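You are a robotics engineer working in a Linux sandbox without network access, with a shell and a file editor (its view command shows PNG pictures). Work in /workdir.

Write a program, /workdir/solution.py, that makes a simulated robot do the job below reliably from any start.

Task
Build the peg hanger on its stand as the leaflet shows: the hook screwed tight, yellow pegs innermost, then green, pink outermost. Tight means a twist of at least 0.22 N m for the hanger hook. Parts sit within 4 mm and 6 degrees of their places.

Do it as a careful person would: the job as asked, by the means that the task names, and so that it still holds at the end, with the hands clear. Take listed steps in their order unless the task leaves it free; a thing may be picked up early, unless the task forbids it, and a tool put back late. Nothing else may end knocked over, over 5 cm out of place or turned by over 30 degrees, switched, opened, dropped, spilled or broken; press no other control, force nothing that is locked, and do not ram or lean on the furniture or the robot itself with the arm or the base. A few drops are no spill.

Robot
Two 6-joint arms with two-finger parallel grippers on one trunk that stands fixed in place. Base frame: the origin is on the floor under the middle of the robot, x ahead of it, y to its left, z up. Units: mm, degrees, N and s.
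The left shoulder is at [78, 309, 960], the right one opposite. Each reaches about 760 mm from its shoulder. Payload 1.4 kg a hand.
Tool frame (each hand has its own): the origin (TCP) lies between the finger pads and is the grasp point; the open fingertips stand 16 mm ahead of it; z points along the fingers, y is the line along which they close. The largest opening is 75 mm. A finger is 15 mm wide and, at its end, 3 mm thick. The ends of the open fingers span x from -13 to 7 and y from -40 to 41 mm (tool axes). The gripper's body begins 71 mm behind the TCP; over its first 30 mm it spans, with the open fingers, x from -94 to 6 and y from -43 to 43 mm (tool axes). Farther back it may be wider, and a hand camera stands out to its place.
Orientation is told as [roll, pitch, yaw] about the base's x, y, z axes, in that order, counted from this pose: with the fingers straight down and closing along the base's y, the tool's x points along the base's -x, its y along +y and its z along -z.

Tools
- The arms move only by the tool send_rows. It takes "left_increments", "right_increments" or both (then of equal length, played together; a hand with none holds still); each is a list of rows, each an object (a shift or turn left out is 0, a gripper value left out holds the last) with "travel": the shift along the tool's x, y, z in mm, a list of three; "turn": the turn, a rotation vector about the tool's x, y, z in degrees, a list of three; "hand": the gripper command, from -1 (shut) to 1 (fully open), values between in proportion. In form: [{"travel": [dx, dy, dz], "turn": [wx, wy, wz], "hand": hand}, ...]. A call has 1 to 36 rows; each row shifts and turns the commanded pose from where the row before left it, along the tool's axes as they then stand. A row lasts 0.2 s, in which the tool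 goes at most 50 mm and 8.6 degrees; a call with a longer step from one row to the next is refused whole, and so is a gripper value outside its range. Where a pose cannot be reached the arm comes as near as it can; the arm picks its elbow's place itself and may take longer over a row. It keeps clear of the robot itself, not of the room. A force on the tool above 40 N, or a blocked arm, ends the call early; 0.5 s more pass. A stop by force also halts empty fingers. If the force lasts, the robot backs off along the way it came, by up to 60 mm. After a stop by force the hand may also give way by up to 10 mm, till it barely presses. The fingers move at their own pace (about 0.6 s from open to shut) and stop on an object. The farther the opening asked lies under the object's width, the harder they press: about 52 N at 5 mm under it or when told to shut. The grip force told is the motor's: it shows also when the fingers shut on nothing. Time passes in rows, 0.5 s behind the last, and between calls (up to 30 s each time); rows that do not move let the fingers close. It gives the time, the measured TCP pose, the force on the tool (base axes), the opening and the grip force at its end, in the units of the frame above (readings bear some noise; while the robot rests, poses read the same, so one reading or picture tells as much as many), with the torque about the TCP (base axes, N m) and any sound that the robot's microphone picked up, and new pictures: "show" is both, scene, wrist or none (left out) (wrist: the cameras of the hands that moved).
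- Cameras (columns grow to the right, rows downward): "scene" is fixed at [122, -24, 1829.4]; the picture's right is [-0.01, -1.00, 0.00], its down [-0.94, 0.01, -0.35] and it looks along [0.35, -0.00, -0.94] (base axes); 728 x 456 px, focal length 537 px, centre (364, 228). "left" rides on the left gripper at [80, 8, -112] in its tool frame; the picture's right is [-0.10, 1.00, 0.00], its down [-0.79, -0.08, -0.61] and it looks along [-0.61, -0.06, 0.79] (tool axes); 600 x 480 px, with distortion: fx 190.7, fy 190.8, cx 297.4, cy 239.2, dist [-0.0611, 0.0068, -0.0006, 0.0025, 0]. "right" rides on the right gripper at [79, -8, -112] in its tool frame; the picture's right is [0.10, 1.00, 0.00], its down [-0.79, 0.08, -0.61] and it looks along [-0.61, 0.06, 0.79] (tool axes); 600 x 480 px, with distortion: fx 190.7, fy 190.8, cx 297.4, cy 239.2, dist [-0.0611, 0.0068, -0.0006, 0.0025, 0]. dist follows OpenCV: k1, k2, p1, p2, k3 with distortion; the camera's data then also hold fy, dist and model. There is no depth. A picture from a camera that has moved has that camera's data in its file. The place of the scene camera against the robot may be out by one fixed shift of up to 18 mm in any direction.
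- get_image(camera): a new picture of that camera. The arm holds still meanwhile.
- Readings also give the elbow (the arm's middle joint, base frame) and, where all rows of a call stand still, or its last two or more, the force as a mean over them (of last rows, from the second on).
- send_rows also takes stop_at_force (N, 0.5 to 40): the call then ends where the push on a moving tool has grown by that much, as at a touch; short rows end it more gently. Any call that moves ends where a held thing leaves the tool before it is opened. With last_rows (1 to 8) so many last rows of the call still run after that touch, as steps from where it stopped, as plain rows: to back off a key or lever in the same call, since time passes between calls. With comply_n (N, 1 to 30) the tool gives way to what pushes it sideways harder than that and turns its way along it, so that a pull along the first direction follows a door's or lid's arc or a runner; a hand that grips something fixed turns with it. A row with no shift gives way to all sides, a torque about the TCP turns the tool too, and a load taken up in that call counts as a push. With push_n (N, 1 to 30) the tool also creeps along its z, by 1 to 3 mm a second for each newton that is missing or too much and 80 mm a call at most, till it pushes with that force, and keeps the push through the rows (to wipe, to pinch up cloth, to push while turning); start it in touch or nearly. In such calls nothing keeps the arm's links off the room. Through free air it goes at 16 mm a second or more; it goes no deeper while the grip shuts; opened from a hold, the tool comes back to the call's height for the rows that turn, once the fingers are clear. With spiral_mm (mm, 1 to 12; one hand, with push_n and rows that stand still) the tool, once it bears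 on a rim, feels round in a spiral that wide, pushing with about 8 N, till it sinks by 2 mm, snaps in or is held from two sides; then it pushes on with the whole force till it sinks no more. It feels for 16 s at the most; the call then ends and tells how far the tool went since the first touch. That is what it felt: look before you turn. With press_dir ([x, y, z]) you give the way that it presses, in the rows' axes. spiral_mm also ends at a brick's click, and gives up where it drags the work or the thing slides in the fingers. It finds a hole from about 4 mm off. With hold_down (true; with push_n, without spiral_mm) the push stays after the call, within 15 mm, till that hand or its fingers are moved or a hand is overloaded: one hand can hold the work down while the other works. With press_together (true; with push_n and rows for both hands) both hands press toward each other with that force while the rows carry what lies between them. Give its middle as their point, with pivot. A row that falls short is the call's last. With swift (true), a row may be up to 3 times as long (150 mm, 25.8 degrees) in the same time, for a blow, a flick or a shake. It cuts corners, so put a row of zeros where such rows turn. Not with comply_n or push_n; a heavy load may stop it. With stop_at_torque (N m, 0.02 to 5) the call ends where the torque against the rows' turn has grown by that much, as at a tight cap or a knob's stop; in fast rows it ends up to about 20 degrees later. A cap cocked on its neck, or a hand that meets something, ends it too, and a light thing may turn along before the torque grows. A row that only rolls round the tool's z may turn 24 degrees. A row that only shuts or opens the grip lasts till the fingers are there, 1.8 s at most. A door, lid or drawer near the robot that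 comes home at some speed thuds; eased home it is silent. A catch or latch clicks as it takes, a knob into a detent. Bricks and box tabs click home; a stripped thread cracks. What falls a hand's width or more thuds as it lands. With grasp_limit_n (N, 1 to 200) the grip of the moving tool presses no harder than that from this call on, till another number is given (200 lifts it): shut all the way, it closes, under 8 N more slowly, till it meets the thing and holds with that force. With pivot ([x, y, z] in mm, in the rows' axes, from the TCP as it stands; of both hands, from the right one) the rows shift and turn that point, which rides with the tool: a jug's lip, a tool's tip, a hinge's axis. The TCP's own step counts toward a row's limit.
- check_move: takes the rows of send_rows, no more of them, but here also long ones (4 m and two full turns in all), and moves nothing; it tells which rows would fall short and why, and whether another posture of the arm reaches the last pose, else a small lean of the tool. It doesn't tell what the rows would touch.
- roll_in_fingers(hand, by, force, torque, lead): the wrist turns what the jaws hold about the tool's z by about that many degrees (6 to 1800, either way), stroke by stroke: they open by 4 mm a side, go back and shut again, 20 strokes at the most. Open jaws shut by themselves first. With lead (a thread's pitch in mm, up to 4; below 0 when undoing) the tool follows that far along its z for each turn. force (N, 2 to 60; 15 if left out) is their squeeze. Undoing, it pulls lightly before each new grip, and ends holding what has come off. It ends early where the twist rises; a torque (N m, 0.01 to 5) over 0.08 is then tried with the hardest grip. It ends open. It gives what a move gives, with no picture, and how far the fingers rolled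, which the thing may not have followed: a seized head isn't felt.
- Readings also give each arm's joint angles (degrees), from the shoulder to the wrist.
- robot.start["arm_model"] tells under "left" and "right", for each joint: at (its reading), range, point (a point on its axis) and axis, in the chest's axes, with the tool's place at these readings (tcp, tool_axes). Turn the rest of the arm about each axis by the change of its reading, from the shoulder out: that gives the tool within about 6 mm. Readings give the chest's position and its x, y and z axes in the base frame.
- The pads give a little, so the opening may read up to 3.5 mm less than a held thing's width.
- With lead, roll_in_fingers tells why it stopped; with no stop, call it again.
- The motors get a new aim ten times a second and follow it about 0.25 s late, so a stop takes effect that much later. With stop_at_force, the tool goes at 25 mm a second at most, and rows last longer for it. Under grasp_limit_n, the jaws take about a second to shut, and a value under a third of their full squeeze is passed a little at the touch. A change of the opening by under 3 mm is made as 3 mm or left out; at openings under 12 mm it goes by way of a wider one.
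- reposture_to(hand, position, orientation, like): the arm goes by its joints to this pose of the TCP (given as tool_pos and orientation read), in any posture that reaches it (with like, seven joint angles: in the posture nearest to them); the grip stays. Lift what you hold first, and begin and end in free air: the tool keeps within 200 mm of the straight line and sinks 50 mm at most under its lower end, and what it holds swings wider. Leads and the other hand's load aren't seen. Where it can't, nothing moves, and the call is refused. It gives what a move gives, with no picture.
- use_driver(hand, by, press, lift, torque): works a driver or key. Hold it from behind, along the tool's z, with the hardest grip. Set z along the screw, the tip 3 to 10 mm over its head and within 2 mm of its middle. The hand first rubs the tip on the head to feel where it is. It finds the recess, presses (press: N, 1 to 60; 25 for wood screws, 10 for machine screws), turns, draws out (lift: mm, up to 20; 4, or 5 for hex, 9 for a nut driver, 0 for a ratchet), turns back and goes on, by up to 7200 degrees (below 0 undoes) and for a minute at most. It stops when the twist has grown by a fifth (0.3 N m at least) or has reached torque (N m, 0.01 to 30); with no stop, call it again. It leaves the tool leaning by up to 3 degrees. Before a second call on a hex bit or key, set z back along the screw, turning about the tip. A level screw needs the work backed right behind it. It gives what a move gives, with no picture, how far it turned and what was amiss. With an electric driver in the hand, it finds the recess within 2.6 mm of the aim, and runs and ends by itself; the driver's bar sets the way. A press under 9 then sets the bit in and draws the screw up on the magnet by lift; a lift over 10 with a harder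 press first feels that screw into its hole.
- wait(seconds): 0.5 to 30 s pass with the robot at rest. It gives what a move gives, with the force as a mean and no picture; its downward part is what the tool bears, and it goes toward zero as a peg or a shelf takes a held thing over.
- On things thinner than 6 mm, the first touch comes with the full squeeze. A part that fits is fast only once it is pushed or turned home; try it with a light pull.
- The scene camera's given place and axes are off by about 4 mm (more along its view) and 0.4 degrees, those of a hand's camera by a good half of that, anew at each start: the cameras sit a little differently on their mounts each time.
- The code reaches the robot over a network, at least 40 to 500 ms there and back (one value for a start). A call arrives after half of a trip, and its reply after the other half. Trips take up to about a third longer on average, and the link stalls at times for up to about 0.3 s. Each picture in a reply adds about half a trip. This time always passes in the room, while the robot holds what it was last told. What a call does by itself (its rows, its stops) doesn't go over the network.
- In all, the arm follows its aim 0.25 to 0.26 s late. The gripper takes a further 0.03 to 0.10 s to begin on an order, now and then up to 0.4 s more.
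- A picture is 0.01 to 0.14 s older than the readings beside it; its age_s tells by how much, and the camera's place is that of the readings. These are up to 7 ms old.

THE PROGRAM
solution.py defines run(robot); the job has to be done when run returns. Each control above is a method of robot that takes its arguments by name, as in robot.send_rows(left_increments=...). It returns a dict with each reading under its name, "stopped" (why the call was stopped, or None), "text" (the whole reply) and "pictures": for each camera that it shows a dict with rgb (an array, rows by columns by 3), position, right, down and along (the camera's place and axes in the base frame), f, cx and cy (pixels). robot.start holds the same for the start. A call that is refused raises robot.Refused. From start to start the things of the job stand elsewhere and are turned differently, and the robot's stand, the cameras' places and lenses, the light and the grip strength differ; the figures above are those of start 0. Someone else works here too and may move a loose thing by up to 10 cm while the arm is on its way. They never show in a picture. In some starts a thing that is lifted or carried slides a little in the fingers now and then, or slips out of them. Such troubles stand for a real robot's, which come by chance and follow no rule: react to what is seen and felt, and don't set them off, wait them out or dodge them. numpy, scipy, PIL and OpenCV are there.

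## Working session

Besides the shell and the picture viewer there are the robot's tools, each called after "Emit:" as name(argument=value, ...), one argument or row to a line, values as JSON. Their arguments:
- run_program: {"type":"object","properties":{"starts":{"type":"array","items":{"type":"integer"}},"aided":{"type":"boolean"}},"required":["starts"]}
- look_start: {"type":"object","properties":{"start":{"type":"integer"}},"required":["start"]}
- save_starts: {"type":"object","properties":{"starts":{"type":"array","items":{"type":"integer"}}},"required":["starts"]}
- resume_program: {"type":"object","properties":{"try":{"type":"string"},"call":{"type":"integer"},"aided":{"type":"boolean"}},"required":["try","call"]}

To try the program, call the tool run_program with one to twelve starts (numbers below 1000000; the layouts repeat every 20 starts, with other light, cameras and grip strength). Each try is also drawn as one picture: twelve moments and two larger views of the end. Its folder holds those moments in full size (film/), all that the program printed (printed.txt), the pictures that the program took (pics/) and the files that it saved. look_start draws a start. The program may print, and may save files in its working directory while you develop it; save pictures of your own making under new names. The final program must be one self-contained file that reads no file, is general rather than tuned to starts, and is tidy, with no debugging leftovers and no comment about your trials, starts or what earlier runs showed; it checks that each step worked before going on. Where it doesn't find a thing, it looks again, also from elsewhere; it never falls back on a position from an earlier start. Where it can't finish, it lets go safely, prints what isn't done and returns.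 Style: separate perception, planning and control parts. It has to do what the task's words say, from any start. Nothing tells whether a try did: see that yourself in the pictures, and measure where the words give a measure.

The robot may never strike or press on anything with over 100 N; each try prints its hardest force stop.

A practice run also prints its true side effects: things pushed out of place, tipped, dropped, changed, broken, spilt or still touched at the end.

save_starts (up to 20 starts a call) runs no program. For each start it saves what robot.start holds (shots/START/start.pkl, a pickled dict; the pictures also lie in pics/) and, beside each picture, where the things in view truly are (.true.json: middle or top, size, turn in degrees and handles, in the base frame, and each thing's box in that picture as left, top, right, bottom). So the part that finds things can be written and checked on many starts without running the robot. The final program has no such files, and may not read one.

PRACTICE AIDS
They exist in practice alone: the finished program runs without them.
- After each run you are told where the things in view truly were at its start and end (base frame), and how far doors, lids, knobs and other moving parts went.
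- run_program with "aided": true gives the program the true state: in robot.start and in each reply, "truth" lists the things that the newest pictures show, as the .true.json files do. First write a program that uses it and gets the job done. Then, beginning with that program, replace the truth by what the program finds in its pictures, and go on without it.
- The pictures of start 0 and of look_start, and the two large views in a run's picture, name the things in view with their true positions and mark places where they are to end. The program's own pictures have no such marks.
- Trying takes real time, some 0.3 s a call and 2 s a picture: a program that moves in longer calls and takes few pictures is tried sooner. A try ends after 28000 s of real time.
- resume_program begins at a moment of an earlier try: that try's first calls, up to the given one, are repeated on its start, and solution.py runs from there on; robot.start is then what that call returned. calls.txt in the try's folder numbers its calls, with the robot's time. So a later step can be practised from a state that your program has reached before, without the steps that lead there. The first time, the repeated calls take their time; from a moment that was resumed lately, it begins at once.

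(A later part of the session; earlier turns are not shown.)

```bash
cd /workdir; cat src/c_perception.py
```

```text
# ======================================================================================
# Perception
# ======================================================================================

RANDOM = np.random.default_rng(0)
GOOD_FIT = 0.55
# A picture in which the table is darker than this is brightened.
LIT_TABLE = 150.0
# By how many pixels a whole outline may seem too wide or too narrow; it makes the distance of a thin part doubtful.
OUTLINE_DOUBT = 0.25
RESTING = np.array([1, 1, 0, 0, 0, 1.0])
MOUNT_DOUBT = np.array([2.2, 1.4, 2.2, 0.3, 0.3, 0.3])


def spread(shift, turn):
    return np.array([shift] * 3 + [turn] * 3, float)


class Edges:
    """The edges in an image and, for eight directions, how far each pixel is from one that faces that way."""

    def __init__(self, image):
        self.image, smooth = image, cv2.GaussianBlur(image, (0, 0), 0.9)
        gx, gy = cv2.Sobel(smooth, cv2.CV_32F, 1, 0), cv2.Sobel(smooth, cv2.CV_32F, 0, 1)
        channel = (gx * gx + gy * gy).argmax(2)[..., None]
        gx, gy = (np.take_along_axis(g, channel, 2)[..., 0] for g in (gx, gy))
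        edges, angle = cv2.Canny(gx.astype(np.int16), gy.astype(np.int16), 22, 40, L2gradient=True) > 0, np.arctan2(gy, gx)
        others = [~edges | (np.abs(np.sin(angle - k * np.pi / 8)) > 0.36) for k in range(8)]
        self.distance = np.stack([cv2.distanceTransform(other.astype(np.uint8), cv2.DIST_L2, 3) for other in others])

    def seek(self, pixels, normals, reach):
        """For each pixel, how far along its normal the likeliest edge lies, and whether there is one."""
        steps = np.arange(-reach - 1, reach + 1.01, 0.5)
        line = pixels[:, None] + steps[None, :, None] * normals[:, None]
        along = (normals[:, ::-1] * (1, -1))[:, None]
        profile = sum(cv2.remap(self.image, (line + side * along).astype(np.float32), None, cv2.INTER_CUBIC,
                                borderMode=cv2.BORDER_REPLICATE) for side in (-0.7, 0, 0.7)) / 3
        slope = norm(profile[:, 2:] - profile[:, :-2]) / np.sqrt(3)
        before, here, after, steps = slope[:, :-2], slope[:, 1:-1], slope[:, 2:], steps[2:-2]
        score = ((here >= before) & (here > after) & (here > 3)) * np.sqrt(here) * np.exp(-0.5 * (steps / (0.6 * reach)) ** 2)
        best = np.arange(len(pixels)), score.argmax(1)
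        fine = 0.25 * (before - after)[best] / np.minimum((before - 2 * here + after)[best], -1e-6)
        return steps[best[1]] + fine, score[best] > 0


def camera_pose(picture):
    return pose(nearest_rotation(np.array([picture["right"], picture["down"], picture["along"]]).T), picture["position"])


def hues(colours):
    """How reddish and how bluish these colours are, whatever their brightness."""
    logs = np.log(colours + 4)
    return logs[..., ::2] - logs[..., 1:2]


class View:
    """One picture with its lens, its edges and its colours; it is placed once a thing on the table was measured in it."""

    def __init__(self, camera, picture, usual_table=None):
        self.camera, self.placed = camera, False
        self.image = picture["rgb"].astype(np.float32)
        self.size = np.array(self.image.shape[1::-1])
        self.focal = np.array([picture["f"], picture.get("fy", picture["f"])])
        self.middle = np.array([picture["cx"], picture["cy"]]) - 0.5
        self.distortion = np.array(picture.get("dist", np.zeros(5)), float)
        self.told = self.pose = camera_pose(picture)
        self.smooth = cv2.GaussianBlur(self.image, (0, 0), 0.9)
        samples = self.table_colours(usual_table)
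        self.table, gain = np.median(samples, axis=0), max(1.0, float(LIT_TABLE / np.percentile(samples[:, 1], 90)))
        self.image, self.smooth = gain * self.image, gain * self.smooth
        self.colours = self.classify(gain * self.table)

    def project(self, points):
        local = apply(inverse(self.pose), points)
        flat = np.clip(local[..., :2] / np.maximum(local[..., 2:], 1), -2.2, 2.2)
        x, y = flat[..., 0], flat[..., 1]
        r = x * x + y * y
        k1, k2, p1, p2, k3 = self.distortion
        gain = 1 + r * (k1 + r * (k2 + r * k3))
        bent = [x * gain + 2 * p1 * x * y + p2 * (r + 2 * x * x), y * gain + p1 * (r + 2 * y * y) + 2 * p2 * x * y]
        return np.stack(bent, -1) * self.focal + self.middle

    def shows(self, points):
        local, pixels = apply(inverse(self.pose), points), self.project(points)
        return ((local[..., 2] > 20) & (norm(local[..., :2]) < 2.1 * local[..., 2])
                & (pixels > 5).all(-1) & (pixels < self.size - 6).all(-1))

    def on_level(self, pixels, height):
        """Where the rays through these pixels meet a level plane; those that miss it go far off."""
        lens = np.array([[self.focal[0], 0, self.middle[0]], [0, self.focal[1], self.middle[1]], [0, 0, 1]])
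        flat = cv2.undistortPointsIter(pixels.reshape(-1, 1, 2).astype(float), lens, self.distortion, None, None,
                                       (3, 30, 1e-8)).reshape(-1, 2)
        rays = np.c_[flat, np.ones(len(flat))] @ self.pose[:3, :3].T
        return self.pose[:3, 3] + rays * ((height - self.pose[2, 3]) / np.minimum(rays[:, 2], -1e-3))[:, None]

    def cells(self, points):
        """Row and column of each point."""
        pixels = np.clip(self.project(points) + 0.5, 0, self.size - 1).astype(int)
        return pixels[..., 1], pixels[..., 0]

    def edges(self):
        return Edges(self.image)

    def hue_edges(self):
        """The edges with differences of hue made stronger: a white part may be just as bright as the table."""
        return Edges(self.image + 1.7 * cv2.GaussianBlur(self.image - self.image.mean(2, keepdims=True), (0, 0), 0.75))

    def table_colours(self, usual):
        """Samples of the bare table's colour, without its deepest shadows.

        They have about the hue that is usual with this camera; in its first picture, that is the commonest light one.
        """
        grid = np.stack(np.meshgrid(*np.linspace(*TABLE_AREA, 70).T, [TABLE]), -1).reshape(-1, 3)
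        colours = self.smooth[self.cells(grid[self.shows(grid)])]
        if usual is None:
            light = colours[colours[:, 1] > 0.5 * np.percentile(colours[:, 1], 90)]
            usual = light[cKDTree(hues(light)).query_ball_point(hues(light), 0.04, return_length=True).argmax()]
        bare = colours[(np.abs(hues(colours) - hues(usual)) < 0.13).all(1) & (colours[:, 1] > 0.2 * usual[1])]
        return bare[bare[:, 1] > 0.32 * np.percentile(bare[:, 1], 90)] if len(bare) > 20 else usual[None]

    def classify(self, table):
        """Masks of the parts' colours, judged against the table's so that the light drops out."""
        red, green, blue = np.moveaxis(np.log((self.smooth + 4) / (table + 4)), 2, 0)
        reddish, bluish = red - green, blue - green
        return {"blue": (reddish < -0.11) & (bluish > 0.34),
                "pink": (reddish > 0.28) & (bluish > 0.12),
                "green": (reddish < -0.3) & (bluish < 0.05),
                "yellow": (np.abs(reddish - 0.05) < 0.2) & (bluish < -0.45 - np.maximum(reddish - 0.12, 0) * 4),
                "wood": (reddish > 0.15) & (bluish < 0.05) & (bluish > -0.65),
                "white": (np.abs(reddish + 0.03) < 0.11) & (np.abs(bluish - 0.17) < 0.115) & (green > -0.55)}


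def sight_fingers(view, mount, opening):
    """By what twist a hand's camera is off its mount, judged by the open fingertips; None if they do not show well."""
    lines = [dashes(*(ends + opening / 2 * Y) * (1, side, 1), 1.8) for ends in FINGER_OUTLINE for side in (-1, 1)]
    points, tangents = map(np.vstack, zip(*lines))

    def projected(twist, along=0):
        view.pose = nudge(mount, twist)
        return view.project(points + along * tangents)

    twist, stiffness = np.zeros(6), np.diag(MOUNT_DOUBT ** -2)
    for reach in (7, 6, 4, 3, 2, 1.5, 1.5):
        pixels = projected(twist)
        normals = unit(projected(twist, 1) - pixels)[:, ::-1] * (-1, 1)
        slopes = np.stack([((projected(twist + 0.01 * axis) - pixels) * normals).sum(1) / 0.01 for axis in np.eye(6)], 1)
        offsets, found = view.edges.seek(pixels, normals, reach)
        trusted = slopes.T * found / (1 + (offsets / (0.35 * reach)) ** 2) / 0.5 ** 2
        twist = twist + np.linalg.solve(trusted @ slopes + stiffness, trusted @ offsets - stiffness @ twist)
    LOG("fingers", view.camera, twist, np.mean(found & (np.abs(offsets) < 0.5)))
    return twist if np.mean(found & (np.abs(offsets) < 0.5)) > 0.92 else None


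@dataclass
class Fit:
    """A part's pose in a picture; pull is the twist by which the guess held it back.

    Quality is the share of its edges that agree, seen the share that is in sight, and evidence their length.
    """
    pose: np.ndarray
    pull: np.ndarray
    covariance: np.ndarray
    quality: float
    seen: float
    evidence: float

    def beats(self, other, margin):
        return self.quality > other.quality + margin + 5 / self.evidence


@dataclass
class Features:
    """What a picture should show of a part, in the part's frame: edges, points within, and points just outside.

    For each edge point, open_sides tells whether the part ends there along the normal, and against it.
    """
    points: np.ndarray
    normals: np.ndarray
    weights: np.ndarray
    open_sides: np.ndarray
    core: np.ndarray
    halo: np.ndarray
    seen: float


def octant(normals):
    return np.round(np.arctan2(normals[..., 1], normals[..., 0]) * 8 / np.pi).astype(int) % 8


def uncrowded(pixels, weights):
    """Less weight for edges that fall on the same spot of the picture, as those of a flat part seen from the side do."""
    cells = np.unique(pixels // 3 @ (1, 1000), return_inverse=True)[1]
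    return weights / np.maximum(1, np.bincount(cells, weights)[cells] / 2.5)


class Matcher:
    """Fits one part's shape to one picture, among bodies that may hide it."""

    def __init__(self, view, part, colour, screens, alike=()):
        self.view, self.part, self.body, self.mask = view, part, part.body, view.colours[colour]
        self.eye, self.screens, self.alike = view.pose[:3, 3], screens, alike
        self.pale = colour == "white" and view.camera != "scene"
        self.edges = view.hue_edges if self.pale else view.edges

    def unhidden(self, points, screens=None):
        """Which of these points are in the picture and behind no other body."""
        clear = self.view.shows(points)
        rays = points - self.eye
        for body, place, grow in self.screens if screens is None else screens:
            centre = apply(place, body.centre) - self.eye
            nearest = np.clip(rays @ centre / (rays ** 2).sum(1), 0, 1)[:, None] * rays
            near = np.flatnonzero(clear & (norm(nearest - centre) < body.radius + grow))
            if len(near):
                back = inverse(place)
                clear[near] = ~body.hides(apply(back, self.eye), apply(back, points[near]), grow)
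        return clear

    def features(self, place):
        eye = apply(inverse(place), self.eye)
        points, tangents = self.body.outline(eye)
        front = ~self.body.hides(eye, points, -0.15)
        points, tangents = points[front], tangents[front]
        clear = self.unhidden(apply(place, points))
        points, tangents = points[clear], tangents[clear]
        pixels = self.view.project(apply(place, points))
        run = self.view.project(apply(place, points + 0.1 * tangents)) - pixels
        weights = uncrowded(pixels, np.minimum(2, norm(run) * 10 * self.body.step / 3))
        core = self.body.core[self.unhidden(apply(place, self.body.core))]
        aside = unit(np.cross(points - eye, tangents)) * (norm(points - eye) * 3.5 / self.view.focal[0])[:, None]
        beyond = eye + 8 * (np.vstack([points + aside, points - aside]) - eye)
        outside = ~self.body.hides(eye, beyond, 0.7)
        beyond = RANDOM.permutation(beyond[outside])[:100]
        halo = eye + (beyond[self.unhidden(apply(place, beyond), self.alike)] - eye) / 8
        return Features(points, unit(run)[:, ::-1] * (-1, 1), weights, outside.reshape(2, -1), core, halo, clear.mean())

    def coloured(self, points):
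        """The share of these points that show the part's colour."""
        return self.mask[self.view.cells(points)].sum(-1) / max(1, points.shape[-2])

    def search(self, place, covariance, features):
        """The best-looking pose within the given uncertainty, by repeated sampling."""
        weights = features.weights
        some = RANDOM.choice(len(weights), min(len(weights), 90), replace=False, p=weights / weights.sum())
        direction = octant(features.normals[some])
        root = np.linalg.cholesky(covariance)
        blur = self.blur(place, covariance)
        draws = np.vstack([np.zeros(6), RANDOM.normal(size=(int(np.clip(150 * blur, 200, 2500)), 6))])
        for shrink in (0.4, 0.25, 0.15, 0.1, 0.06, 0.03):
            cap = np.clip(1.5 * blur * shrink, 2.5, 8)
            twists = draws @ root.T
            turns, origins = (rot(twists[:, 3:]) @ place[:3, :3]).transpose(0, 2, 1), place[:3, 3] + twists[:, None, :3]
            gaps = self.edges.distance[(direction, *self.view.cells(features.points[some] @ turns + origins))]
            cost = (np.minimum(gaps, cap).mean(1) / cap + 0.004 * (draws ** 2).sum(1)
                    + 0.5 * self.coloured(features.halo[:30] @ turns + origins)
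                    - 0.5 * self.coloured(features.core[:24] @ turns + origins))
            best = draws[np.argsort(cost)[:15]]
            draws = np.vstack([best, np.repeat(best, 20, 0) + 1.3 * shrink * RANDOM.normal(size=(300, 6))])
        return nudge(place, root @ best[0])

    def slopes(self, place, points):
        """Pixels of these points, and how they move with a twist of the part."""
        pixels = self.view.project(apply(place, points))
        moved = [self.view.project(apply(nudge(place, 0.01 * axis), points)) for axis in np.eye(6)]
        return pixels, np.stack([(other - pixels) / 0.01 for other in moved], -1)

    def blur(self, place, covariance):
        """The uncertainty in pixels."""
        slopes = self.slopes(place, self.body.core[:12])[1]
        return np.sqrt(np.einsum("nij,jk,nik->n", slopes, covariance, slopes).mean())

    def fit(self, guess, covariance):
        """The pose near a guess at which the edges agree best; None if too little is in sight."""
        place, features = guess, self.features(guess)
        covariance = covariance + 1e-4 * np.eye(6)
        if features.weights.sum() > 8 and self.blur(guess, covariance) > 1:
            place = self.search(guess, covariance, features)
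            features = self.features(place)
        points, normals, weights = features.points, features.normals, features.weights
        if weights.sum() <= (8 if features.seen > 0.2 else 25):
            return None
        stiffness = np.linalg.inv(covariance)
        for reach in (2.5, 2, 1.5, 1.5):
            pixels, slopes = self.slopes(place, points)
            offsets, found = self.edges.seek(pixels, normals, reach)
            slopes = np.einsum("ni,nij->nj", normals, slopes)
            step, drift = np.zeros(6), between(guess, place)
            for _ in range(4):
                trust = weights * found / (1 + ((offsets - slopes @ step) / (0.35 * reach)) ** 2) / 0.5 ** 2
                information = slopes.T @ (slopes * trust[:, None])
                step = np.linalg.solve(information + stiffness, slopes.T @ (trust * offsets) - stiffness @ drift)
            place = nudge(place, step)
        on_edge = self.edges.distance[(octant(normals), *self.view.cells(apply(place, points)))] < 1.5
        quality = np.average(on_edge & found & (np.abs(offsets - slopes @ step) < 0.9),
                             weights=weights * np.where(features.open_sides.any(0), 1, 0.35))
        if len(features.core) > 3:
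            quality *= min(1, self.shade(place) + self.coloured(apply(place, features.core)))
        if len(features.halo) > 8:
            quality *= min(1, 1.2 - self.coloured(apply(place, features.halo)))
        scatter = np.linalg.inv(information + 1e-3 * np.eye(6))
        swelling = scatter @ slopes.T @ (trust * (np.array([OUTLINE_DOUBT, -OUTLINE_DOUBT]) @ features.open_sides))
        doubt = scatter + np.outer(swelling, swelling) + self.shape_doubt(place)
        return Fit(place, scatter @ stiffness @ between(guess, place), doubt, quality, features.seen, weights.sum())

    def shade(self, place):
        """How much a lack of the part's colour is forgiven: white turns grey in the shadow of a hand."""
        return np.interp(norm(place[:3, 3] - self.eye), (250, 350), (0.92, 0.75)) if self.pale else 0.5

    def unexplained(self, place, other):
        """The share of the part's points that, in the other pose, show its colour where this pose leaves the picture bare."""
        core = apply(other, self.body.core)
        core = core[self.unhidden(core)]
        bare = self.unhidden(self.eye + 8 * (core - self.eye), [(self.body, place, 1), *self.alike])
        return self.coloured(core[bare]) * bare.sum() / max(1, len(core))

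    def better(self, fit, rival, margin):
        """The fit, unless a rival clearly agrees better with the edges and the colour."""
        if rival is None or not rival.beats(fit, margin):
            return fit
        lost = self.unexplained(rival.pose, fit.pose) - self.unexplained(fit.pose, rival.pose)
        return rival if rival.beats(fit, margin + lost) else fit

    def unmistaken(self, fit):
        """The fit, or a clearly better one in a pose that looks much like it."""
        for place in [fit.pose @ other for other in self.part.lookalikes] if fit.quality < 0.8 else ():
            other = self.fit(place, self.leeway(place))
            if other and other.seen > 0.5 and other.evidence > 0.7 * fit.evidence and other.beats(fit, 0.04):
                fit = other
        return fit

    def contrast(self, place):
        """How sharply the picture changes across the part's edges if it has this pose."""
        features = self.features(place)
        pixels, aside = self.view.project(apply(place, features.points)), 0.7 * features.normals
        sides = cv2.remap(self.view.smooth, np.float32([pixels + aside, pixels - aside]), None, cv2.INTER_LINEAR)
        return np.average(np.sqrt(norm(sides[0] - sides[1])), weights=features.weights)

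    def shape_doubt(self, place):
        """Covariance that stays however many edges agree, as shading and shape shift them all alike."""
        ray = apply(place, self.body.centre) - self.eye
        pixel = norm(ray) / self.view.focal[0]
        sideways, turn = 0.12 + 0.2 * pixel, 0.002 + 0.3 * pixel / self.body.radius
        sigma = np.array([sideways, sideways, sideways + 0.7 * turn * norm(ray)] + [turn / RAD] * 3)
        root = carried(-place[:3, :3] @ self.body.centre) @ turned(facing(ray)) * sigma
        return root @ root.T

    def hunt(self, rests, slack, claimed, area, tries):
        """Fits of the part, about as it may rest, wherever its colour shows outside the claimed bodies; best first."""
        mask = cv2.morphologyEx(self.mask.astype(np.uint8), cv2.MORPH_OPEN, np.ones((2, 2)))
        pixels = np.argwhere(mask)[:, ::-1]
        guesses, scores = [], []
        for rest in rests if len(pixels) else ():
            middle = apply(rest, self.body.core).mean(0)
            spots = self.view.on_level(RANDOM.permutation(pixels)[:20000], TABLE + middle[2])
            spots = spots[((spots[:, :2] > area[0]) & (spots[:, :2] < area[1])).all(1)]
            spots = spots[np.unique((spots[:, :2] // (self.body.radius / 9)), axis=0, return_index=True)[1]]
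            spots = spots[self.unhidden(spots) & self.unhidden(2 * spots - self.eye, claimed)]
            spots = RANDOM.permutation(spots)[:500]
            for base in self.part.stances(shifted(rest, -middle), np.clip(800 / self.body.radius, 8, 20)) if len(spots) else ():
                scores.append(self.rough_scores(base, spots))
                guesses += [(base, spot) for spot in spots]
        fits, tried = [], []
        for index in np.argsort(-np.concatenate(scores))[:3000] if scores else ():
            guess = shifted(*guesses[index])
            marks = apply(guess, self.body.core[:8])
            if all(norm(marks - other).mean() > 0.35 * self.body.radius for other in tried):
                tried.append(marks)
                fits.append(self.fit(guess, self.leeway(guess) + np.diag(slack ** 2)))
                if len(tried) == tries:
                    break
        return sorted(map(self.unmistaken, filter(None, fits)), key=lambda fit: -fit.quality * min(1, 0.5 + fit.seen))

    def leeway(self, guess):
        """Covariance of a guess that comes from a hunt."""
        scatter = RESTING * spread(self.body.radius / 9 + 2, 7) + spread(0.012 * norm(guess[:3, 3] - self.eye), 1)
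        return np.diag(scatter ** 2)

    def rough_scores(self, base, spots):
        """How well colour and edges agree if the part, turned as base, lay at each of these spots."""
        eye = apply(inverse(shifted(base, np.median(spots, axis=0))), self.eye)
        points, tangents = self.body.outline(eye)
        some = RANDOM.permutation(len(points))[:140]
        some = some[~self.body.hides(eye, points[some], -0.15)]
        points = apply(base, points[some]) + spots[:, None]
        run = self.view.project(points + tangents[some] @ base[:3, :3].T) - self.view.project(points)
        direction = octant(run[..., ::-1] * (-1, 1))
        cap = np.maximum(3, self.view.focal[0] * self.body.radius / 6 / norm(spots - self.eye))[:, None]
        gaps = np.minimum(self.edges.distance[(direction, *self.view.cells(points))] / cap, 1).mean(1)
        return self.coloured(apply(base, self.body.core) + spots[:, None]) - gaps
```

Emit:
run_program(
  starts=[159,160,161,162,163,164,165,166,167,3014,5215,71238],
)

```text
start 159: the program ran to its end; ended at 2220 s after 735 calls; force stops 0; side effects: none; picture: runs/047_start159/film.png
truly, at the start (base frame, mm): hanger hub middle [692.0, 205.0, 765.0], turned -109.0 degrees; hanger arm middle [409.0, 189.0, 761.0], turned -51.0 degrees; hanger arm middle [448.0, 220.0, 761.0], turned -51.0 degrees; hanger arm middle [486.0, 252.0, 761.0], turned -51.0 degrees; hanger arm middle [525.0, 284.0, 761.0], turned -51.0 degrees; hanging peg middle [510.0, -369.0, 797.0], turned -90.0 degrees; hanging peg middle [460.0, -231.0, 797.0], turned -90.0 degrees; hanging peg middle [460.0, -369.0, 797.0], turned -90.0 degrees; hanging peg middle [560.0, -369.0, 797.0], turned -90.0 degrees; hanging peg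 middle [460.0, -323.0, 797.0], turned -90.0 degrees; hanging peg middle [510.0, -277.0, 797.0], turned -90.0 degrees; hanging peg middle [560.0, -231.0, 797.0], turned -90.0 degrees; hanging peg middle [510.0, -231.0, 797.0], turned -90.0 degrees; hanging peg middle [560.0, -277.0, 797.0], turned -90.0 degrees; hanging peg middle [560.0, -323.0, 797.0], turned -90.0 degrees; hanging peg middle [460.0, -277.0, 797.0], turned -90.0 degrees
truly, at the end (base frame, mm): hanger hub middle [535.0, 0.0, 850.0], turned -136.0 degrees; hanger arm middle [598.0, 60.0, 848.0], turned 44.0 degrees; hanger arm middle [472.0, -62.0, 848.0], turned -135.0 degrees; hanger arm middle [596.0, -64.0, 848.0], turned -46.0 degrees; hanger arm middle [473.0, 62.0, 848.0], turned 135.0 degrees; hanging peg middle [582.0, -49.0, 830.0], turned -95.0 degrees; hanging peg middle [584.0, 46.0, 830.0], turned -90.0 degrees; hanging peg middle [486.0, -48.0, 830.0], turned -91.0 degrees; hanging peg middle [488.0, 48.0, 830.0], turned -57.0 degrees; hanging peg middle [458.0, -76.0, 830.0], turned -43.0 degrees; hanging peg middle [460.0, 77.0, 830.0], turned -14.0 degrees; hanging peg middle [609.0, -78.0, 830.0], turned -46.0 degrees; hanging peg middle [614.0, 75.0, 830.0], turned -123.0 degrees; hanging peg middle [637.0, -107.0, 830.0], turned -84.0 degrees; hanging peg middle [431.0, 105.0, 830.0], turned -30.0 degrees; hanging peg middle [643.0, 102.0, 830.0], turned -121.0 degrees

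start 160: the program ran to its end; ended at 2317 s after 769 calls; force stops 0; side effects: none; picture: runs/047_start160/film.png
truly, at the start (base frame, mm): hanger hub middle [551.0, 158.0, 765.0], turned -94.0 degrees; hanger arm middle [414.0, 295.0, 761.0], turned -74.0 degrees; hanger arm middle [462.0, 308.0, 761.0], turned -74.0 degrees; hanger arm middle [510.0, 322.0, 761.0], turned -74.0 degrees; hanger arm middle [558.0, 336.0, 761.0], turned -74.0 degrees; hanging peg middle [510.0, -369.0, 797.0], turned -90.0 degrees; hanging peg middle [460.0, -231.0, 797.0], turned -90.0 degrees; hanging peg middle [460.0, -369.0, 797.0], turned -90.0 degrees; hanging peg middle [560.0, -369.0, 797.0], turned -90.0 degrees; hanging peg middle [460.0, -323.0, 797.0], turned -90.0 degrees; hanging peg middle [510.0, -277.0, 797.0], turned -90.0 degrees; hanging peg middle [560.0, -231.0, 797.0], turned -90.0 degrees; hanging peg middle [510.0, -231.0, 797.0], turned -90.0 degrees; hanging peg middle [560.0, -277.0, 797.0], turned -90.0 degrees; hanging peg middle [560.0, -323.0, 797.0], turned -90.0 degrees; hanging peg middle [460.0, -277.0, 797.0], turned -90.0 degrees
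truly, at the end (base frame, mm): hanger hub middle [535.0, 0.0, 850.0], turned -135.0 degrees; hanger arm middle [472.0, 62.0, 848.0], turned 136.0 degrees; hanger arm middle [473.0, -62.0, 848.0], turned -135.0 degrees; hanger arm middle [597.0, -62.0, 848.0], turned -45.0 degrees; hanger arm middle [597.0, 63.0, 848.0], turned 45.0 degrees; hanging peg middle [584.0, -48.0, 830.0], turned -76.0 degrees; hanging peg middle [583.0, 48.0, 830.0], turned -89.0 degrees; hanging peg middle [487.0, -47.0, 830.0], turned -109.0 degrees; hanging peg middle [486.0, 48.0, 830.0], turned -28.0 degrees; hanging peg middle [458.0, -76.0, 830.0], turned -123.0 degrees; hanging peg middle [611.0, -76.0, 830.0], turned -66.0 degrees; hanging peg middle [458.0, 76.0, 830.0], turned -89.0 degrees; hanging peg middle [611.0, 77.0, 830.0], turned -105.0 degrees; hanging peg middle [429.0, 104.0, 830.0], turned -27.0 degrees; hanging peg middle [640.0, -104.0, 830.0], turned -106.0 degrees; hanging peg middle [639.0, 105.0, 830.0], turned -103.0 degrees

start 161: the program ran to its end; ended at 2069 s after 782 calls; force stops 0; side effects: none; picture: runs/047_start161/film.png
truly, at the start (base frame, mm): hanger hub middle [725.0, 240.0, 765.0], turned -89.0 degrees; hanger arm middle [396.0, 242.0, 761.0], turned -86.0 degrees; hanger arm middle [446.0, 246.0, 761.0], turned -86.0 degrees; hanger arm middle [496.0, 250.0, 761.0], turned -86.0 degrees; hanger arm middle [545.0, 254.0, 761.0], turned -86.0 degrees; hanging peg middle [510.0, -369.0, 797.0], turned -90.0 degrees; hanging peg middle [460.0, -231.0, 797.0], turned -90.0 degrees; hanging peg middle [460.0, -369.0, 797.0], turned -90.0 degrees; hanging peg middle [560.0, -369.0, 797.0], turned -90.0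 degrees; hanging peg middle [460.0, -323.0, 797.0], turned -90.0 degrees; hanging peg middle [510.0, -277.0, 797.0], turned -90.0 degrees; hanging peg middle [560.0, -231.0, 797.0], turned -90.0 degrees; hanging peg middle [510.0, -231.0, 797.0], turned -90.0 degrees; hanging peg middle [560.0, -277.0, 797.0], turned -90.0 degrees; hanging peg middle [560.0, -323.0, 797.0], turned -90.0 degrees; hanging peg middle [460.0, -277.0, 797.0], turned -90.0 degrees
truly, at the end (base frame, mm): hanger hub middle [535.0, 0.0, 850.0], turned -134.0 degrees; hanger arm middle [471.0, 60.0, 848.0], turned 136.0 degrees; hanger arm middle [474.0, -63.0, 848.0], turned -134.0 degrees; hanger arm middle [596.0, 63.0, 848.0], turned 46.0 degrees; hanger arm middle [598.0, -62.0, 848.0], turned -44.0 degrees; hanging peg middle [585.0, -47.0, 830.0], turned -79.0 degrees; hanging peg middle [583.0, 49.0, 830.0], turned -91.0 degrees; hanging peg middle [486.0, 47.0, 830.0], turned -71.0 degrees; hanging peg middle [488.0, -49.0, 830.0], turned -122.0 degrees; hanging peg middle [456.0, 74.0, 830.0], turned -89.0 degrees; hanging peg middle [461.0, -77.0, 830.0], turned 32.0 degrees; hanging peg middle [613.0, -75.0, 830.0], turned -87.0 degrees; hanging peg middle [609.0, 78.0, 830.0], turned -103.0 degrees; hanging peg middle [428.0, 101.0, 830.0], turned -42.0 degrees; hanging peg middle [642.0, -104.0, 830.0], turned -47.0 degrees; hanging peg middle [638.0, 107.0, 830.0], turned -89.0 degrees

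start 162: the program ran to its end; ended at 797 s after 239 calls; force stops 0; side effects: none; picture: runs/047_start162/film.png
truly, at the start (base frame, mm): hanger hub middle [744.0, 202.0, 765.0], turned -117.0 degrees; hanger arm middle [415.0, 226.0, 761.0], turned -90.0 degrees; hanger arm middle [465.0, 226.0, 761.0], turned -90.0 degrees; hanger arm middle [515.0, 226.0, 761.0], turned -90.0 degrees; hanger arm middle [565.0, 226.0, 761.0], turned -90.0 degrees; hanging peg middle [510.0, -369.0, 797.0], turned -90.0 degrees; hanging peg middle [460.0, -231.0, 797.0], turned -90.0 degrees; hanging peg middle [460.0, -369.0, 797.0], turned -90.0 degrees; hanging peg middle [560.0, -369.0, 797.0], turned -90.0 degrees; hanging peg middle [460.0, -323.0, 797.0], turned -90.0 degrees; hanging peg middle [510.0, -277.0, 797.0], turned -90.0 degrees; hanging peg middle [560.0, -231.0, 797.0], turned -90.0 degrees; hanging peg middle [510.0, -231.0, 797.0], turned -90.0 degrees; hanging peg middle [560.0, -277.0, 797.0], turned -90.0 degrees; hanging peg middle [560.0, -323.0, 797.0], turned -90.0 degrees; hanging peg middle [460.0, -277.0, 797.0], turned -90.0 degrees
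truly, at the end (base frame, mm): hanger hub middle [792.0, 160.0, 765.0], turned -123.0 degrees; hanger arm middle [415.0, 226.0, 761.0], turned -90.0 degrees; hanger arm middle [465.0, 226.0, 761.0], turned -90.0 degrees; hanger arm middle [515.0, 226.0, 761.0], turned -90.0 degrees; hanger arm middle [565.0, 226.0, 761.0], turned -90.0 degrees; hanging peg middle [510.0, -369.0, 797.0], turned -90.0 degrees; hanging peg middle [460.0, -231.0, 797.0], turned -90.0 degrees; hanging peg middle [460.0, -369.0, 797.0], turned -90.0 degrees; hanging peg middle [560.0, -369.0, 797.0], turned -90.0 degrees; hanging peg middle [460.0, -323.0, 797.0], turned -90.0 degrees; hanging peg middle [510.0, -277.0, 797.0], turned -90.0 degrees; hanging peg middle [560.0, -231.0, 797.0], turned -90.0 degrees; hanging peg middle [510.0, -231.0, 797.0], turned -90.0 degrees; hanging peg middle [560.0, -277.0, 797.0], turned -90.0 degrees; hanging peg middle [560.0, -323.0, 797.0], turned -90.0 degrees; hanging peg middle [460.0, -277.0, 797.0], turned -90.0 degrees
Cannot put the hub on the stand: no way to bring the white hub to its place.
Not done: put the hub on the stand
Not done: put the arms into the hub
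Not done: check the arms
Not done: put the hook on the hub
Not done: screw the hook tight
Not done: hang the yellow pegs
Not done: hang the green pegs
Not done: hang the pink pegs
Not done: check the hanger

start 163: the program ran to its end; ended at 2150 s after 779 calls; force stops 0; side effects: none; picture: runs/047_start163/film.png
truly, at the start (base frame, mm): hanger hub middle [666.0, 200.0, 765.0], turned -71.0 degrees; hanger arm middle [395.0, 251.0, 761.0], turned -81.0 degrees; hanger arm middle [444.0, 259.0, 761.0], turned -81.0 degrees; hanger arm middle [494.0, 266.0, 761.0], turned -81.0 degrees; hanger arm middle [543.0, 274.0, 761.0], turned -81.0 degrees; hanging peg middle [510.0, -369.0, 797.0], turned -90.0 degrees; hanging peg middle [460.0, -231.0, 797.0], turned -90.0 degrees; hanging peg middle [460.0, -369.0, 797.0], turned -90.0 degrees; hanging peg middle [560.0, -369.0, 797.0], turned -90.0 degrees; hanging peg middle [460.0, -323.0, 797.0], turned -90.0 degrees; hanging peg middle [510.0, -277.0, 797.0], turned -90.0 degrees; hanging peg middle [560.0, -231.0, 797.0], turned -90.0 degrees; hanging peg middle [510.0, -231.0, 797.0], turned -90.0 degrees; hanging peg middle [560.0, -277.0, 797.0], turned -90.0 degrees; hanging peg middle [560.0, -323.0, 797.0], turned -90.0 degrees; hanging peg middle [460.0, -277.0, 797.0], turned -90.0 degrees
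truly, at the end (base frame, mm): hanger hub middle [535.0, 0.0, 850.0], turned -136.0 degrees; hanger arm middle [474.0, 63.0, 848.0], turned 134.0 degrees; hanger arm middle [598.0, 61.0, 848.0], turned 44.0 degrees; hanger arm middle [597.0, -62.0, 848.0], turned -45.0 degrees; hanger arm middle [472.0, -61.0, 848.0], turned -136.0 degrees; hanging peg middle [582.0, -48.0, 830.0], turned -63.0 degrees; hanging peg middle [585.0, 47.0, 830.0], turned -93.0 degrees; hanging peg middle [485.0, -48.0, 830.0], turned -107.0 degrees; hanging peg middle [488.0, 50.0, 830.0], turned -69.0 degrees; hanging peg middle [458.0, -75.0, 830.0], turned -85.0 degrees; hanging peg middle [460.0, 78.0, 830.0], turned -106.0 degrees; hanging peg middle [611.0, -77.0, 830.0], turned -45.0 degrees; hanging peg middle [614.0, 75.0, 830.0], turned -119.0 degrees; hanging peg middle [638.0, -105.0, 830.0], turned -42.0 degrees; hanging peg middle [431.0, 107.0, 830.0], turned -45.0 degrees; hanging peg middle [643.0, 102.0, 830.0], turned -107.0 degrees

start 164: the program ran to its end; ended at 2096 s after 757 calls; force stops 0; side effects: none; picture: runs/047_start164/film.png
truly, at the start (base frame, mm): hanger hub middle [689.0, 192.0, 765.0], turned -118.0 degrees; hanger arm middle [410.0, 333.0, 761.0], turned -123.0 degrees; hanger arm middle [452.0, 305.0, 761.0], turned -123.0 degrees; hanger arm middle [494.0, 278.0, 761.0], turned -123.0 degrees; hanger arm middle [535.0, 251.0, 761.0], turned -123.0 degrees; hanging peg middle [510.0, -369.0, 797.0], turned -90.0 degrees; hanging peg middle [460.0, -231.0, 797.0], turned -90.0 degrees; hanging peg middle [460.0, -369.0, 797.0], turned -90.0 degrees; hanging peg middle [560.0, -369.0, 797.0], turned -90.0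 degrees; hanging peg middle [460.0, -323.0, 797.0], turned -90.0 degrees; hanging peg middle [510.0, -277.0, 797.0], turned -90.0 degrees; hanging peg middle [560.0, -231.0, 797.0], turned -90.0 degrees; hanging peg middle [510.0, -231.0, 797.0], turned -90.0 degrees; hanging peg middle [560.0, -277.0, 797.0], turned -90.0 degrees; hanging peg middle [560.0, -323.0, 797.0], turned -90.0 degrees; hanging peg middle [460.0, -277.0, 797.0], turned -90.0 degrees
truly, at the end (base frame, mm): hanger hub middle [535.0, 0.0, 850.0], turned -134.0 degrees; hanger arm middle [596.0, -63.0, 848.0], turned -46.0 degrees; hanger arm middle [472.0, 61.0, 848.0], turned 136.0 degrees; hanger arm middle [596.0, 63.0, 848.0], turned 46.0 degrees; hanger arm middle [473.0, -63.0, 848.0], turned -135.0 degrees; hanging peg middle [583.0, -48.0, 830.0], turned -82.0 degrees; hanging peg middle [583.0, 49.0, 830.0], turned -92.0 degrees; hanging peg middle [485.0, 47.0, 830.0], turned -71.0 degrees; hanging peg middle [487.0, -49.0, 830.0], turned -57.0 degrees; hanging peg middle [457.0, 75.0, 830.0], turned -56.0 degrees; hanging peg middle [610.0, -77.0, 830.0], turned -15.0 degrees; hanging peg middle [458.0, -76.0, 830.0], turned -135.0 degrees; hanging peg middle [611.0, 77.0, 830.0], turned -119.0 degrees; hanging peg middle [429.0, 103.0, 830.0], turned -74.0 degrees; hanging peg middle [638.0, -105.0, 830.0], turned -106.0 degrees; hanging peg middle [638.0, 106.0, 830.0], turned -105.0 degrees

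start 165: the program ran to its end; ended at 2496 s after 808 calls; force stops 0; side effects: none; picture: runs/047_start165/film.png
truly, at the start (base frame, mm): hanger hub middle [651.0, 237.0, 765.0], turned -115.0 degrees; hanger arm middle [398.0, 186.0, 761.0], turned -54.0 degrees; hanger arm middle [438.0, 216.0, 761.0], turned -54.0 degrees; hanger arm middle [479.0, 245.0, 761.0], turned -54.0 degrees; hanger arm middle [519.0, 275.0, 761.0], turned -54.0 degrees; hanging peg middle [510.0, -369.0, 797.0], turned -90.0 degrees; hanging peg middle [460.0, -231.0, 797.0], turned -90.0 degrees; hanging peg middle [460.0, -369.0, 797.0], turned -90.0 degrees; hanging peg middle [560.0, -369.0, 797.0], turned -90.0 degrees; hanging peg middle [460.0, -323.0, 797.0], turned -90.0 degrees; hanging peg middle [510.0, -277.0, 797.0], turned -90.0 degrees; hanging peg middle [560.0, -231.0, 797.0], turned -90.0 degrees; hanging peg middle [510.0, -231.0, 797.0], turned -90.0 degrees; hanging peg middle [560.0, -277.0, 797.0], turned -90.0 degrees; hanging peg middle [560.0, -323.0, 797.0], turned -90.0 degrees; hanging peg middle [460.0, -277.0, 797.0], turned -90.0 degrees
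truly, at the end (base frame, mm): hanger hub middle [535.0, 0.0, 850.0], turned -133.0 degrees; hanger arm middle [474.0, -64.0, 848.0], turned -133.0 degrees; hanger arm middle [596.0, 64.0, 848.0], turned 47.0 degrees; hanger arm middle [471.0, 60.0, 848.0], turned 137.0 degrees; hanger arm middle [598.0, -62.0, 848.0], turned -44.0 degrees; hanging peg middle [583.0, -48.0, 830.0], turned -57.0 degrees; hanging peg middle [581.0, 49.0, 830.0], turned -95.0 degrees; hanging peg middle [484.0, 46.0, 830.0], turned -74.0 degrees; hanging peg middle [487.0, -50.0, 830.0], turned -80.0 degrees; hanging peg middle [613.0, -76.0, 830.0], turned -20.0 degrees; hanging peg middle [461.0, -78.0, 830.0], turned -45.0 degrees; hanging peg middle [455.0, 73.0, 830.0], turned -73.0 degrees; hanging peg middle [609.0, 79.0, 830.0], turned -117.0 degrees; hanging peg middle [434.0, -108.0, 830.0], turned -153.0 degrees; hanging peg middle [426.0, 101.0, 830.0], turned -119.0 degrees; hanging peg middle [637.0, 108.0, 830.0], turned -79.0 degrees

start 166: the program ran to its end; ended at 2053 s after 764 calls; force stops 0; side effects: none; picture: runs/047_start166/film.png
truly, at the start (base frame, mm): hanger hub middle [682.0, 204.0, 765.0], turned -54.0 degrees; hanger arm middle [413.0, 324.0, 761.0], turned -80.0 degrees; hanger arm middle [462.0, 332.0, 761.0], turned -80.0 degrees; hanger arm middle [511.0, 341.0, 761.0], turned -80.0 degrees; hanger arm middle [561.0, 349.0, 761.0], turned -80.0 degrees; hanging peg middle [510.0, -369.0, 797.0], turned -90.0 degrees; hanging peg middle [460.0, -231.0, 797.0], turned -90.0 degrees; hanging peg middle [460.0, -369.0, 797.0], turned -90.0 degrees; hanging peg middle [560.0, -369.0, 797.0], turned -90.0 degrees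; hanging peg middle [460.0, -323.0, 797.0], turned -90.0 degrees; hanging peg middle [510.0, -277.0, 797.0], turned -90.0 degrees; hanging peg middle [560.0, -231.0, 797.0], turned -90.0 degrees; hanging peg middle [510.0, -231.0, 797.0], turned -90.0 degrees; hanging peg middle [560.0, -277.0, 797.0], turned -90.0 degrees; hanging peg middle [560.0, -323.0, 797.0], turned -90.0 degrees; hanging peg middle [460.0, -277.0, 797.0], turned -90.0 degrees
truly, at the end (base frame, mm): hanger hub middle [535.0, 0.0, 850.0], turned -134.0 degrees; hanger arm middle [596.0, 63.0, 848.0], turned 46.0 degrees; hanger arm middle [471.0, 60.0, 848.0], turned 137.0 degrees; hanger arm middle [598.0, -62.0, 848.0], turned -45.0 degrees; hanger arm middle [474.0, -64.0, 848.0], turned -134.0 degrees; hanging peg middle [584.0, -48.0, 830.0], turned -64.0 degrees; hanging peg middle [582.0, 49.0, 830.0], turned -87.0 degrees; hanging peg middle [485.0, 46.0, 830.0], turned -75.0 degrees; hanging peg middle [488.0, -49.0, 830.0], turned -120.0 degrees; hanging peg middle [456.0, 74.0, 830.0], turned -88.0 degrees; hanging peg middle [461.0, -78.0, 830.0], turned -61.0 degrees; hanging peg middle [612.0, -75.0, 830.0], turned -150.0 degrees; hanging peg middle [610.0, 78.0, 830.0], turned -103.0 degrees; hanging peg middle [432.0, -107.0, 830.0], turned -136.0 degrees; hanging peg middle [641.0, -105.0, 830.0], turned -120.0 degrees; hanging peg middle [638.0, 107.0, 830.0], turned -89.0 degrees

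start 167: the program ran to its end; ended at 2383 s after 857 calls; force stops 0; side effects: none; picture: runs/047_start167/film.png
truly, at the start (base frame, mm): hanger hub middle [668.0, 192.0, 765.0], turned -52.0 degrees; hanger arm middle [408.0, 336.0, 761.0], turned -118.0 degrees; hanger arm middle [452.0, 312.0, 761.0], turned -118.0 degrees; hanger arm middle [496.0, 288.0, 761.0], turned -118.0 degrees; hanger arm middle [540.0, 265.0, 761.0], turned -118.0 degrees; hanging peg middle [510.0, -369.0, 797.0], turned -90.0 degrees; hanging peg middle [460.0, -231.0, 797.0], turned -90.0 degrees; hanging peg middle [460.0, -369.0, 797.0], turned -90.0 degrees; hanging peg middle [560.0, -369.0, 797.0], turned -90.0 degrees; hanging peg middle [460.0, -323.0, 797.0], turned -90.0 degrees; hanging peg middle [510.0, -277.0, 797.0], turned -90.0 degrees; hanging peg middle [560.0, -231.0, 797.0], turned -90.0 degrees; hanging peg middle [510.0, -231.0, 797.0], turned -90.0 degrees; hanging peg middle [560.0, -277.0, 797.0], turned -90.0 degrees; hanging peg middle [560.0, -323.0, 797.0], turned -90.0 degrees; hanging peg middle [460.0, -277.0, 797.0], turned -90.0 degrees
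truly, at the end (base frame, mm): hanger hub middle [535.0, 0.0, 850.0], turned -135.0 degrees; hanger arm middle [473.0, 62.0, 848.0], turned 135.0 degrees; hanger arm middle [598.0, 62.0, 848.0], turned 45.0 degrees; hanger arm middle [596.0, -63.0, 848.0], turned -46.0 degrees; hanger arm middle [473.0, -62.0, 848.0], turned -135.0 degrees; hanging peg middle [487.0, -48.0, 830.0], turned -95.0 degrees; hanging peg middle [584.0, 48.0, 830.0], turned -87.0 degrees; hanging peg middle [487.0, 48.0, 830.0], turned -117.0 degrees; hanging peg middle [582.0, -48.0, 830.0], turned -100.0 degrees; hanging peg middle [458.0, 76.0, 830.0], turned -116.0 degrees; hanging peg middle [611.0, -78.0, 830.0], turned -17.0 degrees; hanging peg middle [459.0, -76.0, 830.0], turned -60.0 degrees; hanging peg middle [611.0, 77.0, 830.0], turned -135.0 degrees; hanging peg middle [430.0, -103.0, 830.0], turned -136.0 degrees; hanging peg middle [430.0, 105.0, 830.0], turned -53.0 degrees; hanging peg middle [640.0, 105.0, 830.0], turned -90.0 degrees

start 3014: the program ran to its end; ended at 2075 s after 762 calls; force stops 0; side effects: none; picture: runs/047_start3014/film.png
truly, at the start (base frame, mm): hanger hub middle [695.0, 260.0, 765.0], turned -82.0 degrees; hanger arm middle [384.0, 160.0, 761.0], turned -67.0 degrees; hanger arm middle [430.0, 180.0, 761.0], turned -67.0 degrees; hanger arm middle [477.0, 199.0, 761.0], turned -67.0 degrees; hanger arm middle [523.0, 218.0, 761.0], turned -67.0 degrees; hanging peg middle [510.0, -369.0, 797.0], turned -90.0 degrees; hanging peg middle [460.0, -231.0, 797.0], turned -90.0 degrees; hanging peg middle [460.0, -369.0, 797.0], turned -90.0 degrees; hanging peg middle [560.0, -369.0, 797.0], turned -90.0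 degrees; hanging peg middle [460.0, -323.0, 797.0], turned -90.0 degrees; hanging peg middle [510.0, -277.0, 797.0], turned -90.0 degrees; hanging peg middle [560.0, -231.0, 797.0], turned -90.0 degrees; hanging peg middle [510.0, -231.0, 797.0], turned -90.0 degrees; hanging peg middle [560.0, -277.0, 797.0], turned -90.0 degrees; hanging peg middle [560.0, -323.0, 797.0], turned -90.0 degrees; hanging peg middle [460.0, -277.0, 797.0], turned -90.0 degrees
truly, at the end (base frame, mm): hanger hub middle [535.0, 0.0, 850.0], turned -135.0 degrees; hanger arm middle [472.0, -62.0, 848.0], turned -135.0 degrees; hanger arm middle [598.0, 61.0, 848.0], turned 44.0 degrees; hanger arm middle [596.0, -64.0, 848.0], turned -47.0 degrees; hanger arm middle [473.0, 62.0, 848.0], turned 135.0 degrees; hanging peg middle [582.0, -50.0, 830.0], turned -107.0 degrees; hanging peg middle [584.0, 47.0, 830.0], turned -93.0 degrees; hanging peg middle [487.0, -48.0, 830.0], turned -69.0 degrees; hanging peg middle [487.0, 48.0, 830.0], turned -59.0 degrees; hanging peg middle [457.0, -76.0, 830.0], turned -29.0 degrees; hanging peg middle [459.0, 77.0, 830.0], turned -58.0 degrees; hanging peg middle [610.0, -79.0, 830.0], turned -45.0 degrees; hanging peg middle [613.0, 75.0, 830.0], turned -106.0 degrees; hanging peg middle [637.0, -108.0, 830.0], turned -137.0 degrees; hanging peg middle [431.0, 105.0, 830.0], turned -78.0 degrees; hanging peg middle [641.0, 102.0, 830.0], turned -91.0 degrees

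start 5215: the program ran to its end; ended at 2148 s after 719 calls; force stops 0; side effects: none; picture: runs/047_start5215/film.png
truly, at the start (base frame, mm): hanger hub middle [660.0, 101.0, 765.0], turned -94.0 degrees; hanger arm middle [416.0, 307.0, 761.0], turned -103.0 degrees; hanger arm middle [465.0, 295.0, 761.0], turned -103.0 degrees; hanger arm middle [514.0, 284.0, 761.0], turned -103.0 degrees; hanger arm middle [562.0, 273.0, 761.0], turned -103.0 degrees; hanging peg middle [510.0, -369.0, 797.0], turned -90.0 degrees; hanging peg middle [460.0, -231.0, 797.0], turned -90.0 degrees; hanging peg middle [460.0, -369.0, 797.0], turned -90.0 degrees; hanging peg middle [560.0, -369.0, 797.0], turned -90.0 degrees; hanging peg middle [460.0, -323.0, 797.0], turned -90.0 degrees; hanging peg middle [510.0, -277.0, 797.0], turned -90.0 degrees; hanging peg middle [560.0, -231.0, 797.0], turned -90.0 degrees; hanging peg middle [510.0, -231.0, 797.0], turned -90.0 degrees; hanging peg middle [560.0, -277.0, 797.0], turned -90.0 degrees; hanging peg middle [560.0, -323.0, 797.0], turned -90.0 degrees; hanging peg middle [460.0, -277.0, 797.0], turned -90.0 degrees
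truly, at the end (base frame, mm): hanger hub middle [535.0, 0.0, 850.0], turned -135.0 degrees; hanger arm middle [597.0, 62.0, 848.0], turned 45.0 degrees; hanger arm middle [472.0, 62.0, 848.0], turned 136.0 degrees; hanger arm middle [596.0, -63.0, 848.0], turned -46.0 degrees; hanger arm middle [472.0, -62.0, 848.0], turned -135.0 degrees; hanging peg middle [582.0, -48.0, 830.0], turned -91.0 degrees; hanging peg middle [583.0, 49.0, 830.0], turned -91.0 degrees; hanging peg middle [486.0, -47.0, 830.0], turned -86.0 degrees; hanging peg middle [486.0, 48.0, 830.0], turned -35.0 degrees; hanging peg middle [457.0, -76.0, 830.0], turned -90.0 degrees; hanging peg middle [457.0, 76.0, 830.0], turned -16.0 degrees; hanging peg middle [610.0, -77.0, 830.0], turned -93.0 degrees; hanging peg middle [611.0, 77.0, 830.0], turned -105.0 degrees; hanging peg middle [428.0, 103.0, 830.0], turned -120.0 degrees; hanging peg middle [638.0, -106.0, 830.0], turned -108.0 degrees; hanging peg middle [640.0, 105.0, 830.0], turned -105.0 degrees

start 71238: the program ran to its end; ended at 2306 s after 812 calls; force stops 0; side effects: none; picture: runs/047_start71238/film.png
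truly, at the start (base frame, mm): hanger hub middle [626.0, 252.0, 765.0], turned -76.0 degrees; hanger arm middle [393.0, 287.0, 761.0], turned -108.0 degrees; hanger arm middle [440.0, 271.0, 761.0], turned -108.0 degrees; hanger arm middle [488.0, 255.0, 761.0], turned -108.0 degrees; hanger arm middle [535.0, 240.0, 761.0], turned -108.0 degrees; hanging peg middle [510.0, -369.0, 797.0], turned -90.0 degrees; hanging peg middle [460.0, -231.0, 797.0], turned -90.0 degrees; hanging peg middle [460.0, -369.0, 797.0], turned -90.0 degrees; hanging peg middle [560.0, -369.0, 797.0], turned -90.0 degrees; hanging peg middle [460.0, -323.0, 797.0], turned -90.0 degrees; hanging peg middle [510.0, -277.0, 797.0], turned -90.0 degrees; hanging peg middle [560.0, -231.0, 797.0], turned -90.0 degrees; hanging peg middle [510.0, -231.0, 797.0], turned -90.0 degrees; hanging peg middle [560.0, -277.0, 797.0], turned -90.0 degrees; hanging peg middle [560.0, -323.0, 797.0], turned -90.0 degrees; hanging peg middle [460.0, -277.0, 797.0], turned -90.0 degrees
truly, at the end (base frame, mm): hanger hub middle [535.0, 0.0, 850.0], turned -135.0 degrees; hanger arm middle [595.0, -64.0, 848.0], turned -47.0 degrees; hanger arm middle [597.0, 62.0, 848.0], turned 45.0 degrees; hanger arm middle [472.0, 62.0, 848.0], turned 135.0 degrees; hanger arm middle [473.0, -62.0, 848.0], turned -135.0 degrees; hanging peg middle [582.0, -49.0, 830.0], turned -61.0 degrees; hanging peg middle [582.0, 48.0, 830.0], turned -89.0 degrees; hanging peg middle [486.0, 48.0, 830.0], turned -79.0 degrees; hanging peg middle [486.0, -48.0, 830.0], turned -125.0 degrees; hanging peg middle [458.0, -76.0, 830.0], turned -151.0 degrees; hanging peg middle [457.0, 76.0, 830.0], turned -29.0 degrees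; hanging peg middle [609.0, -78.0, 830.0], turned -92.0 degrees; hanging peg middle [611.0, 77.0, 830.0], turned -121.0 degrees; hanging peg middle [636.0, -107.0, 830.0], turned -151.0 degrees; hanging peg middle [429.0, 104.0, 830.0], turned -28.0 degrees; hanging peg middle [640.0, 105.0, 830.0], turned -104.0 degrees
```

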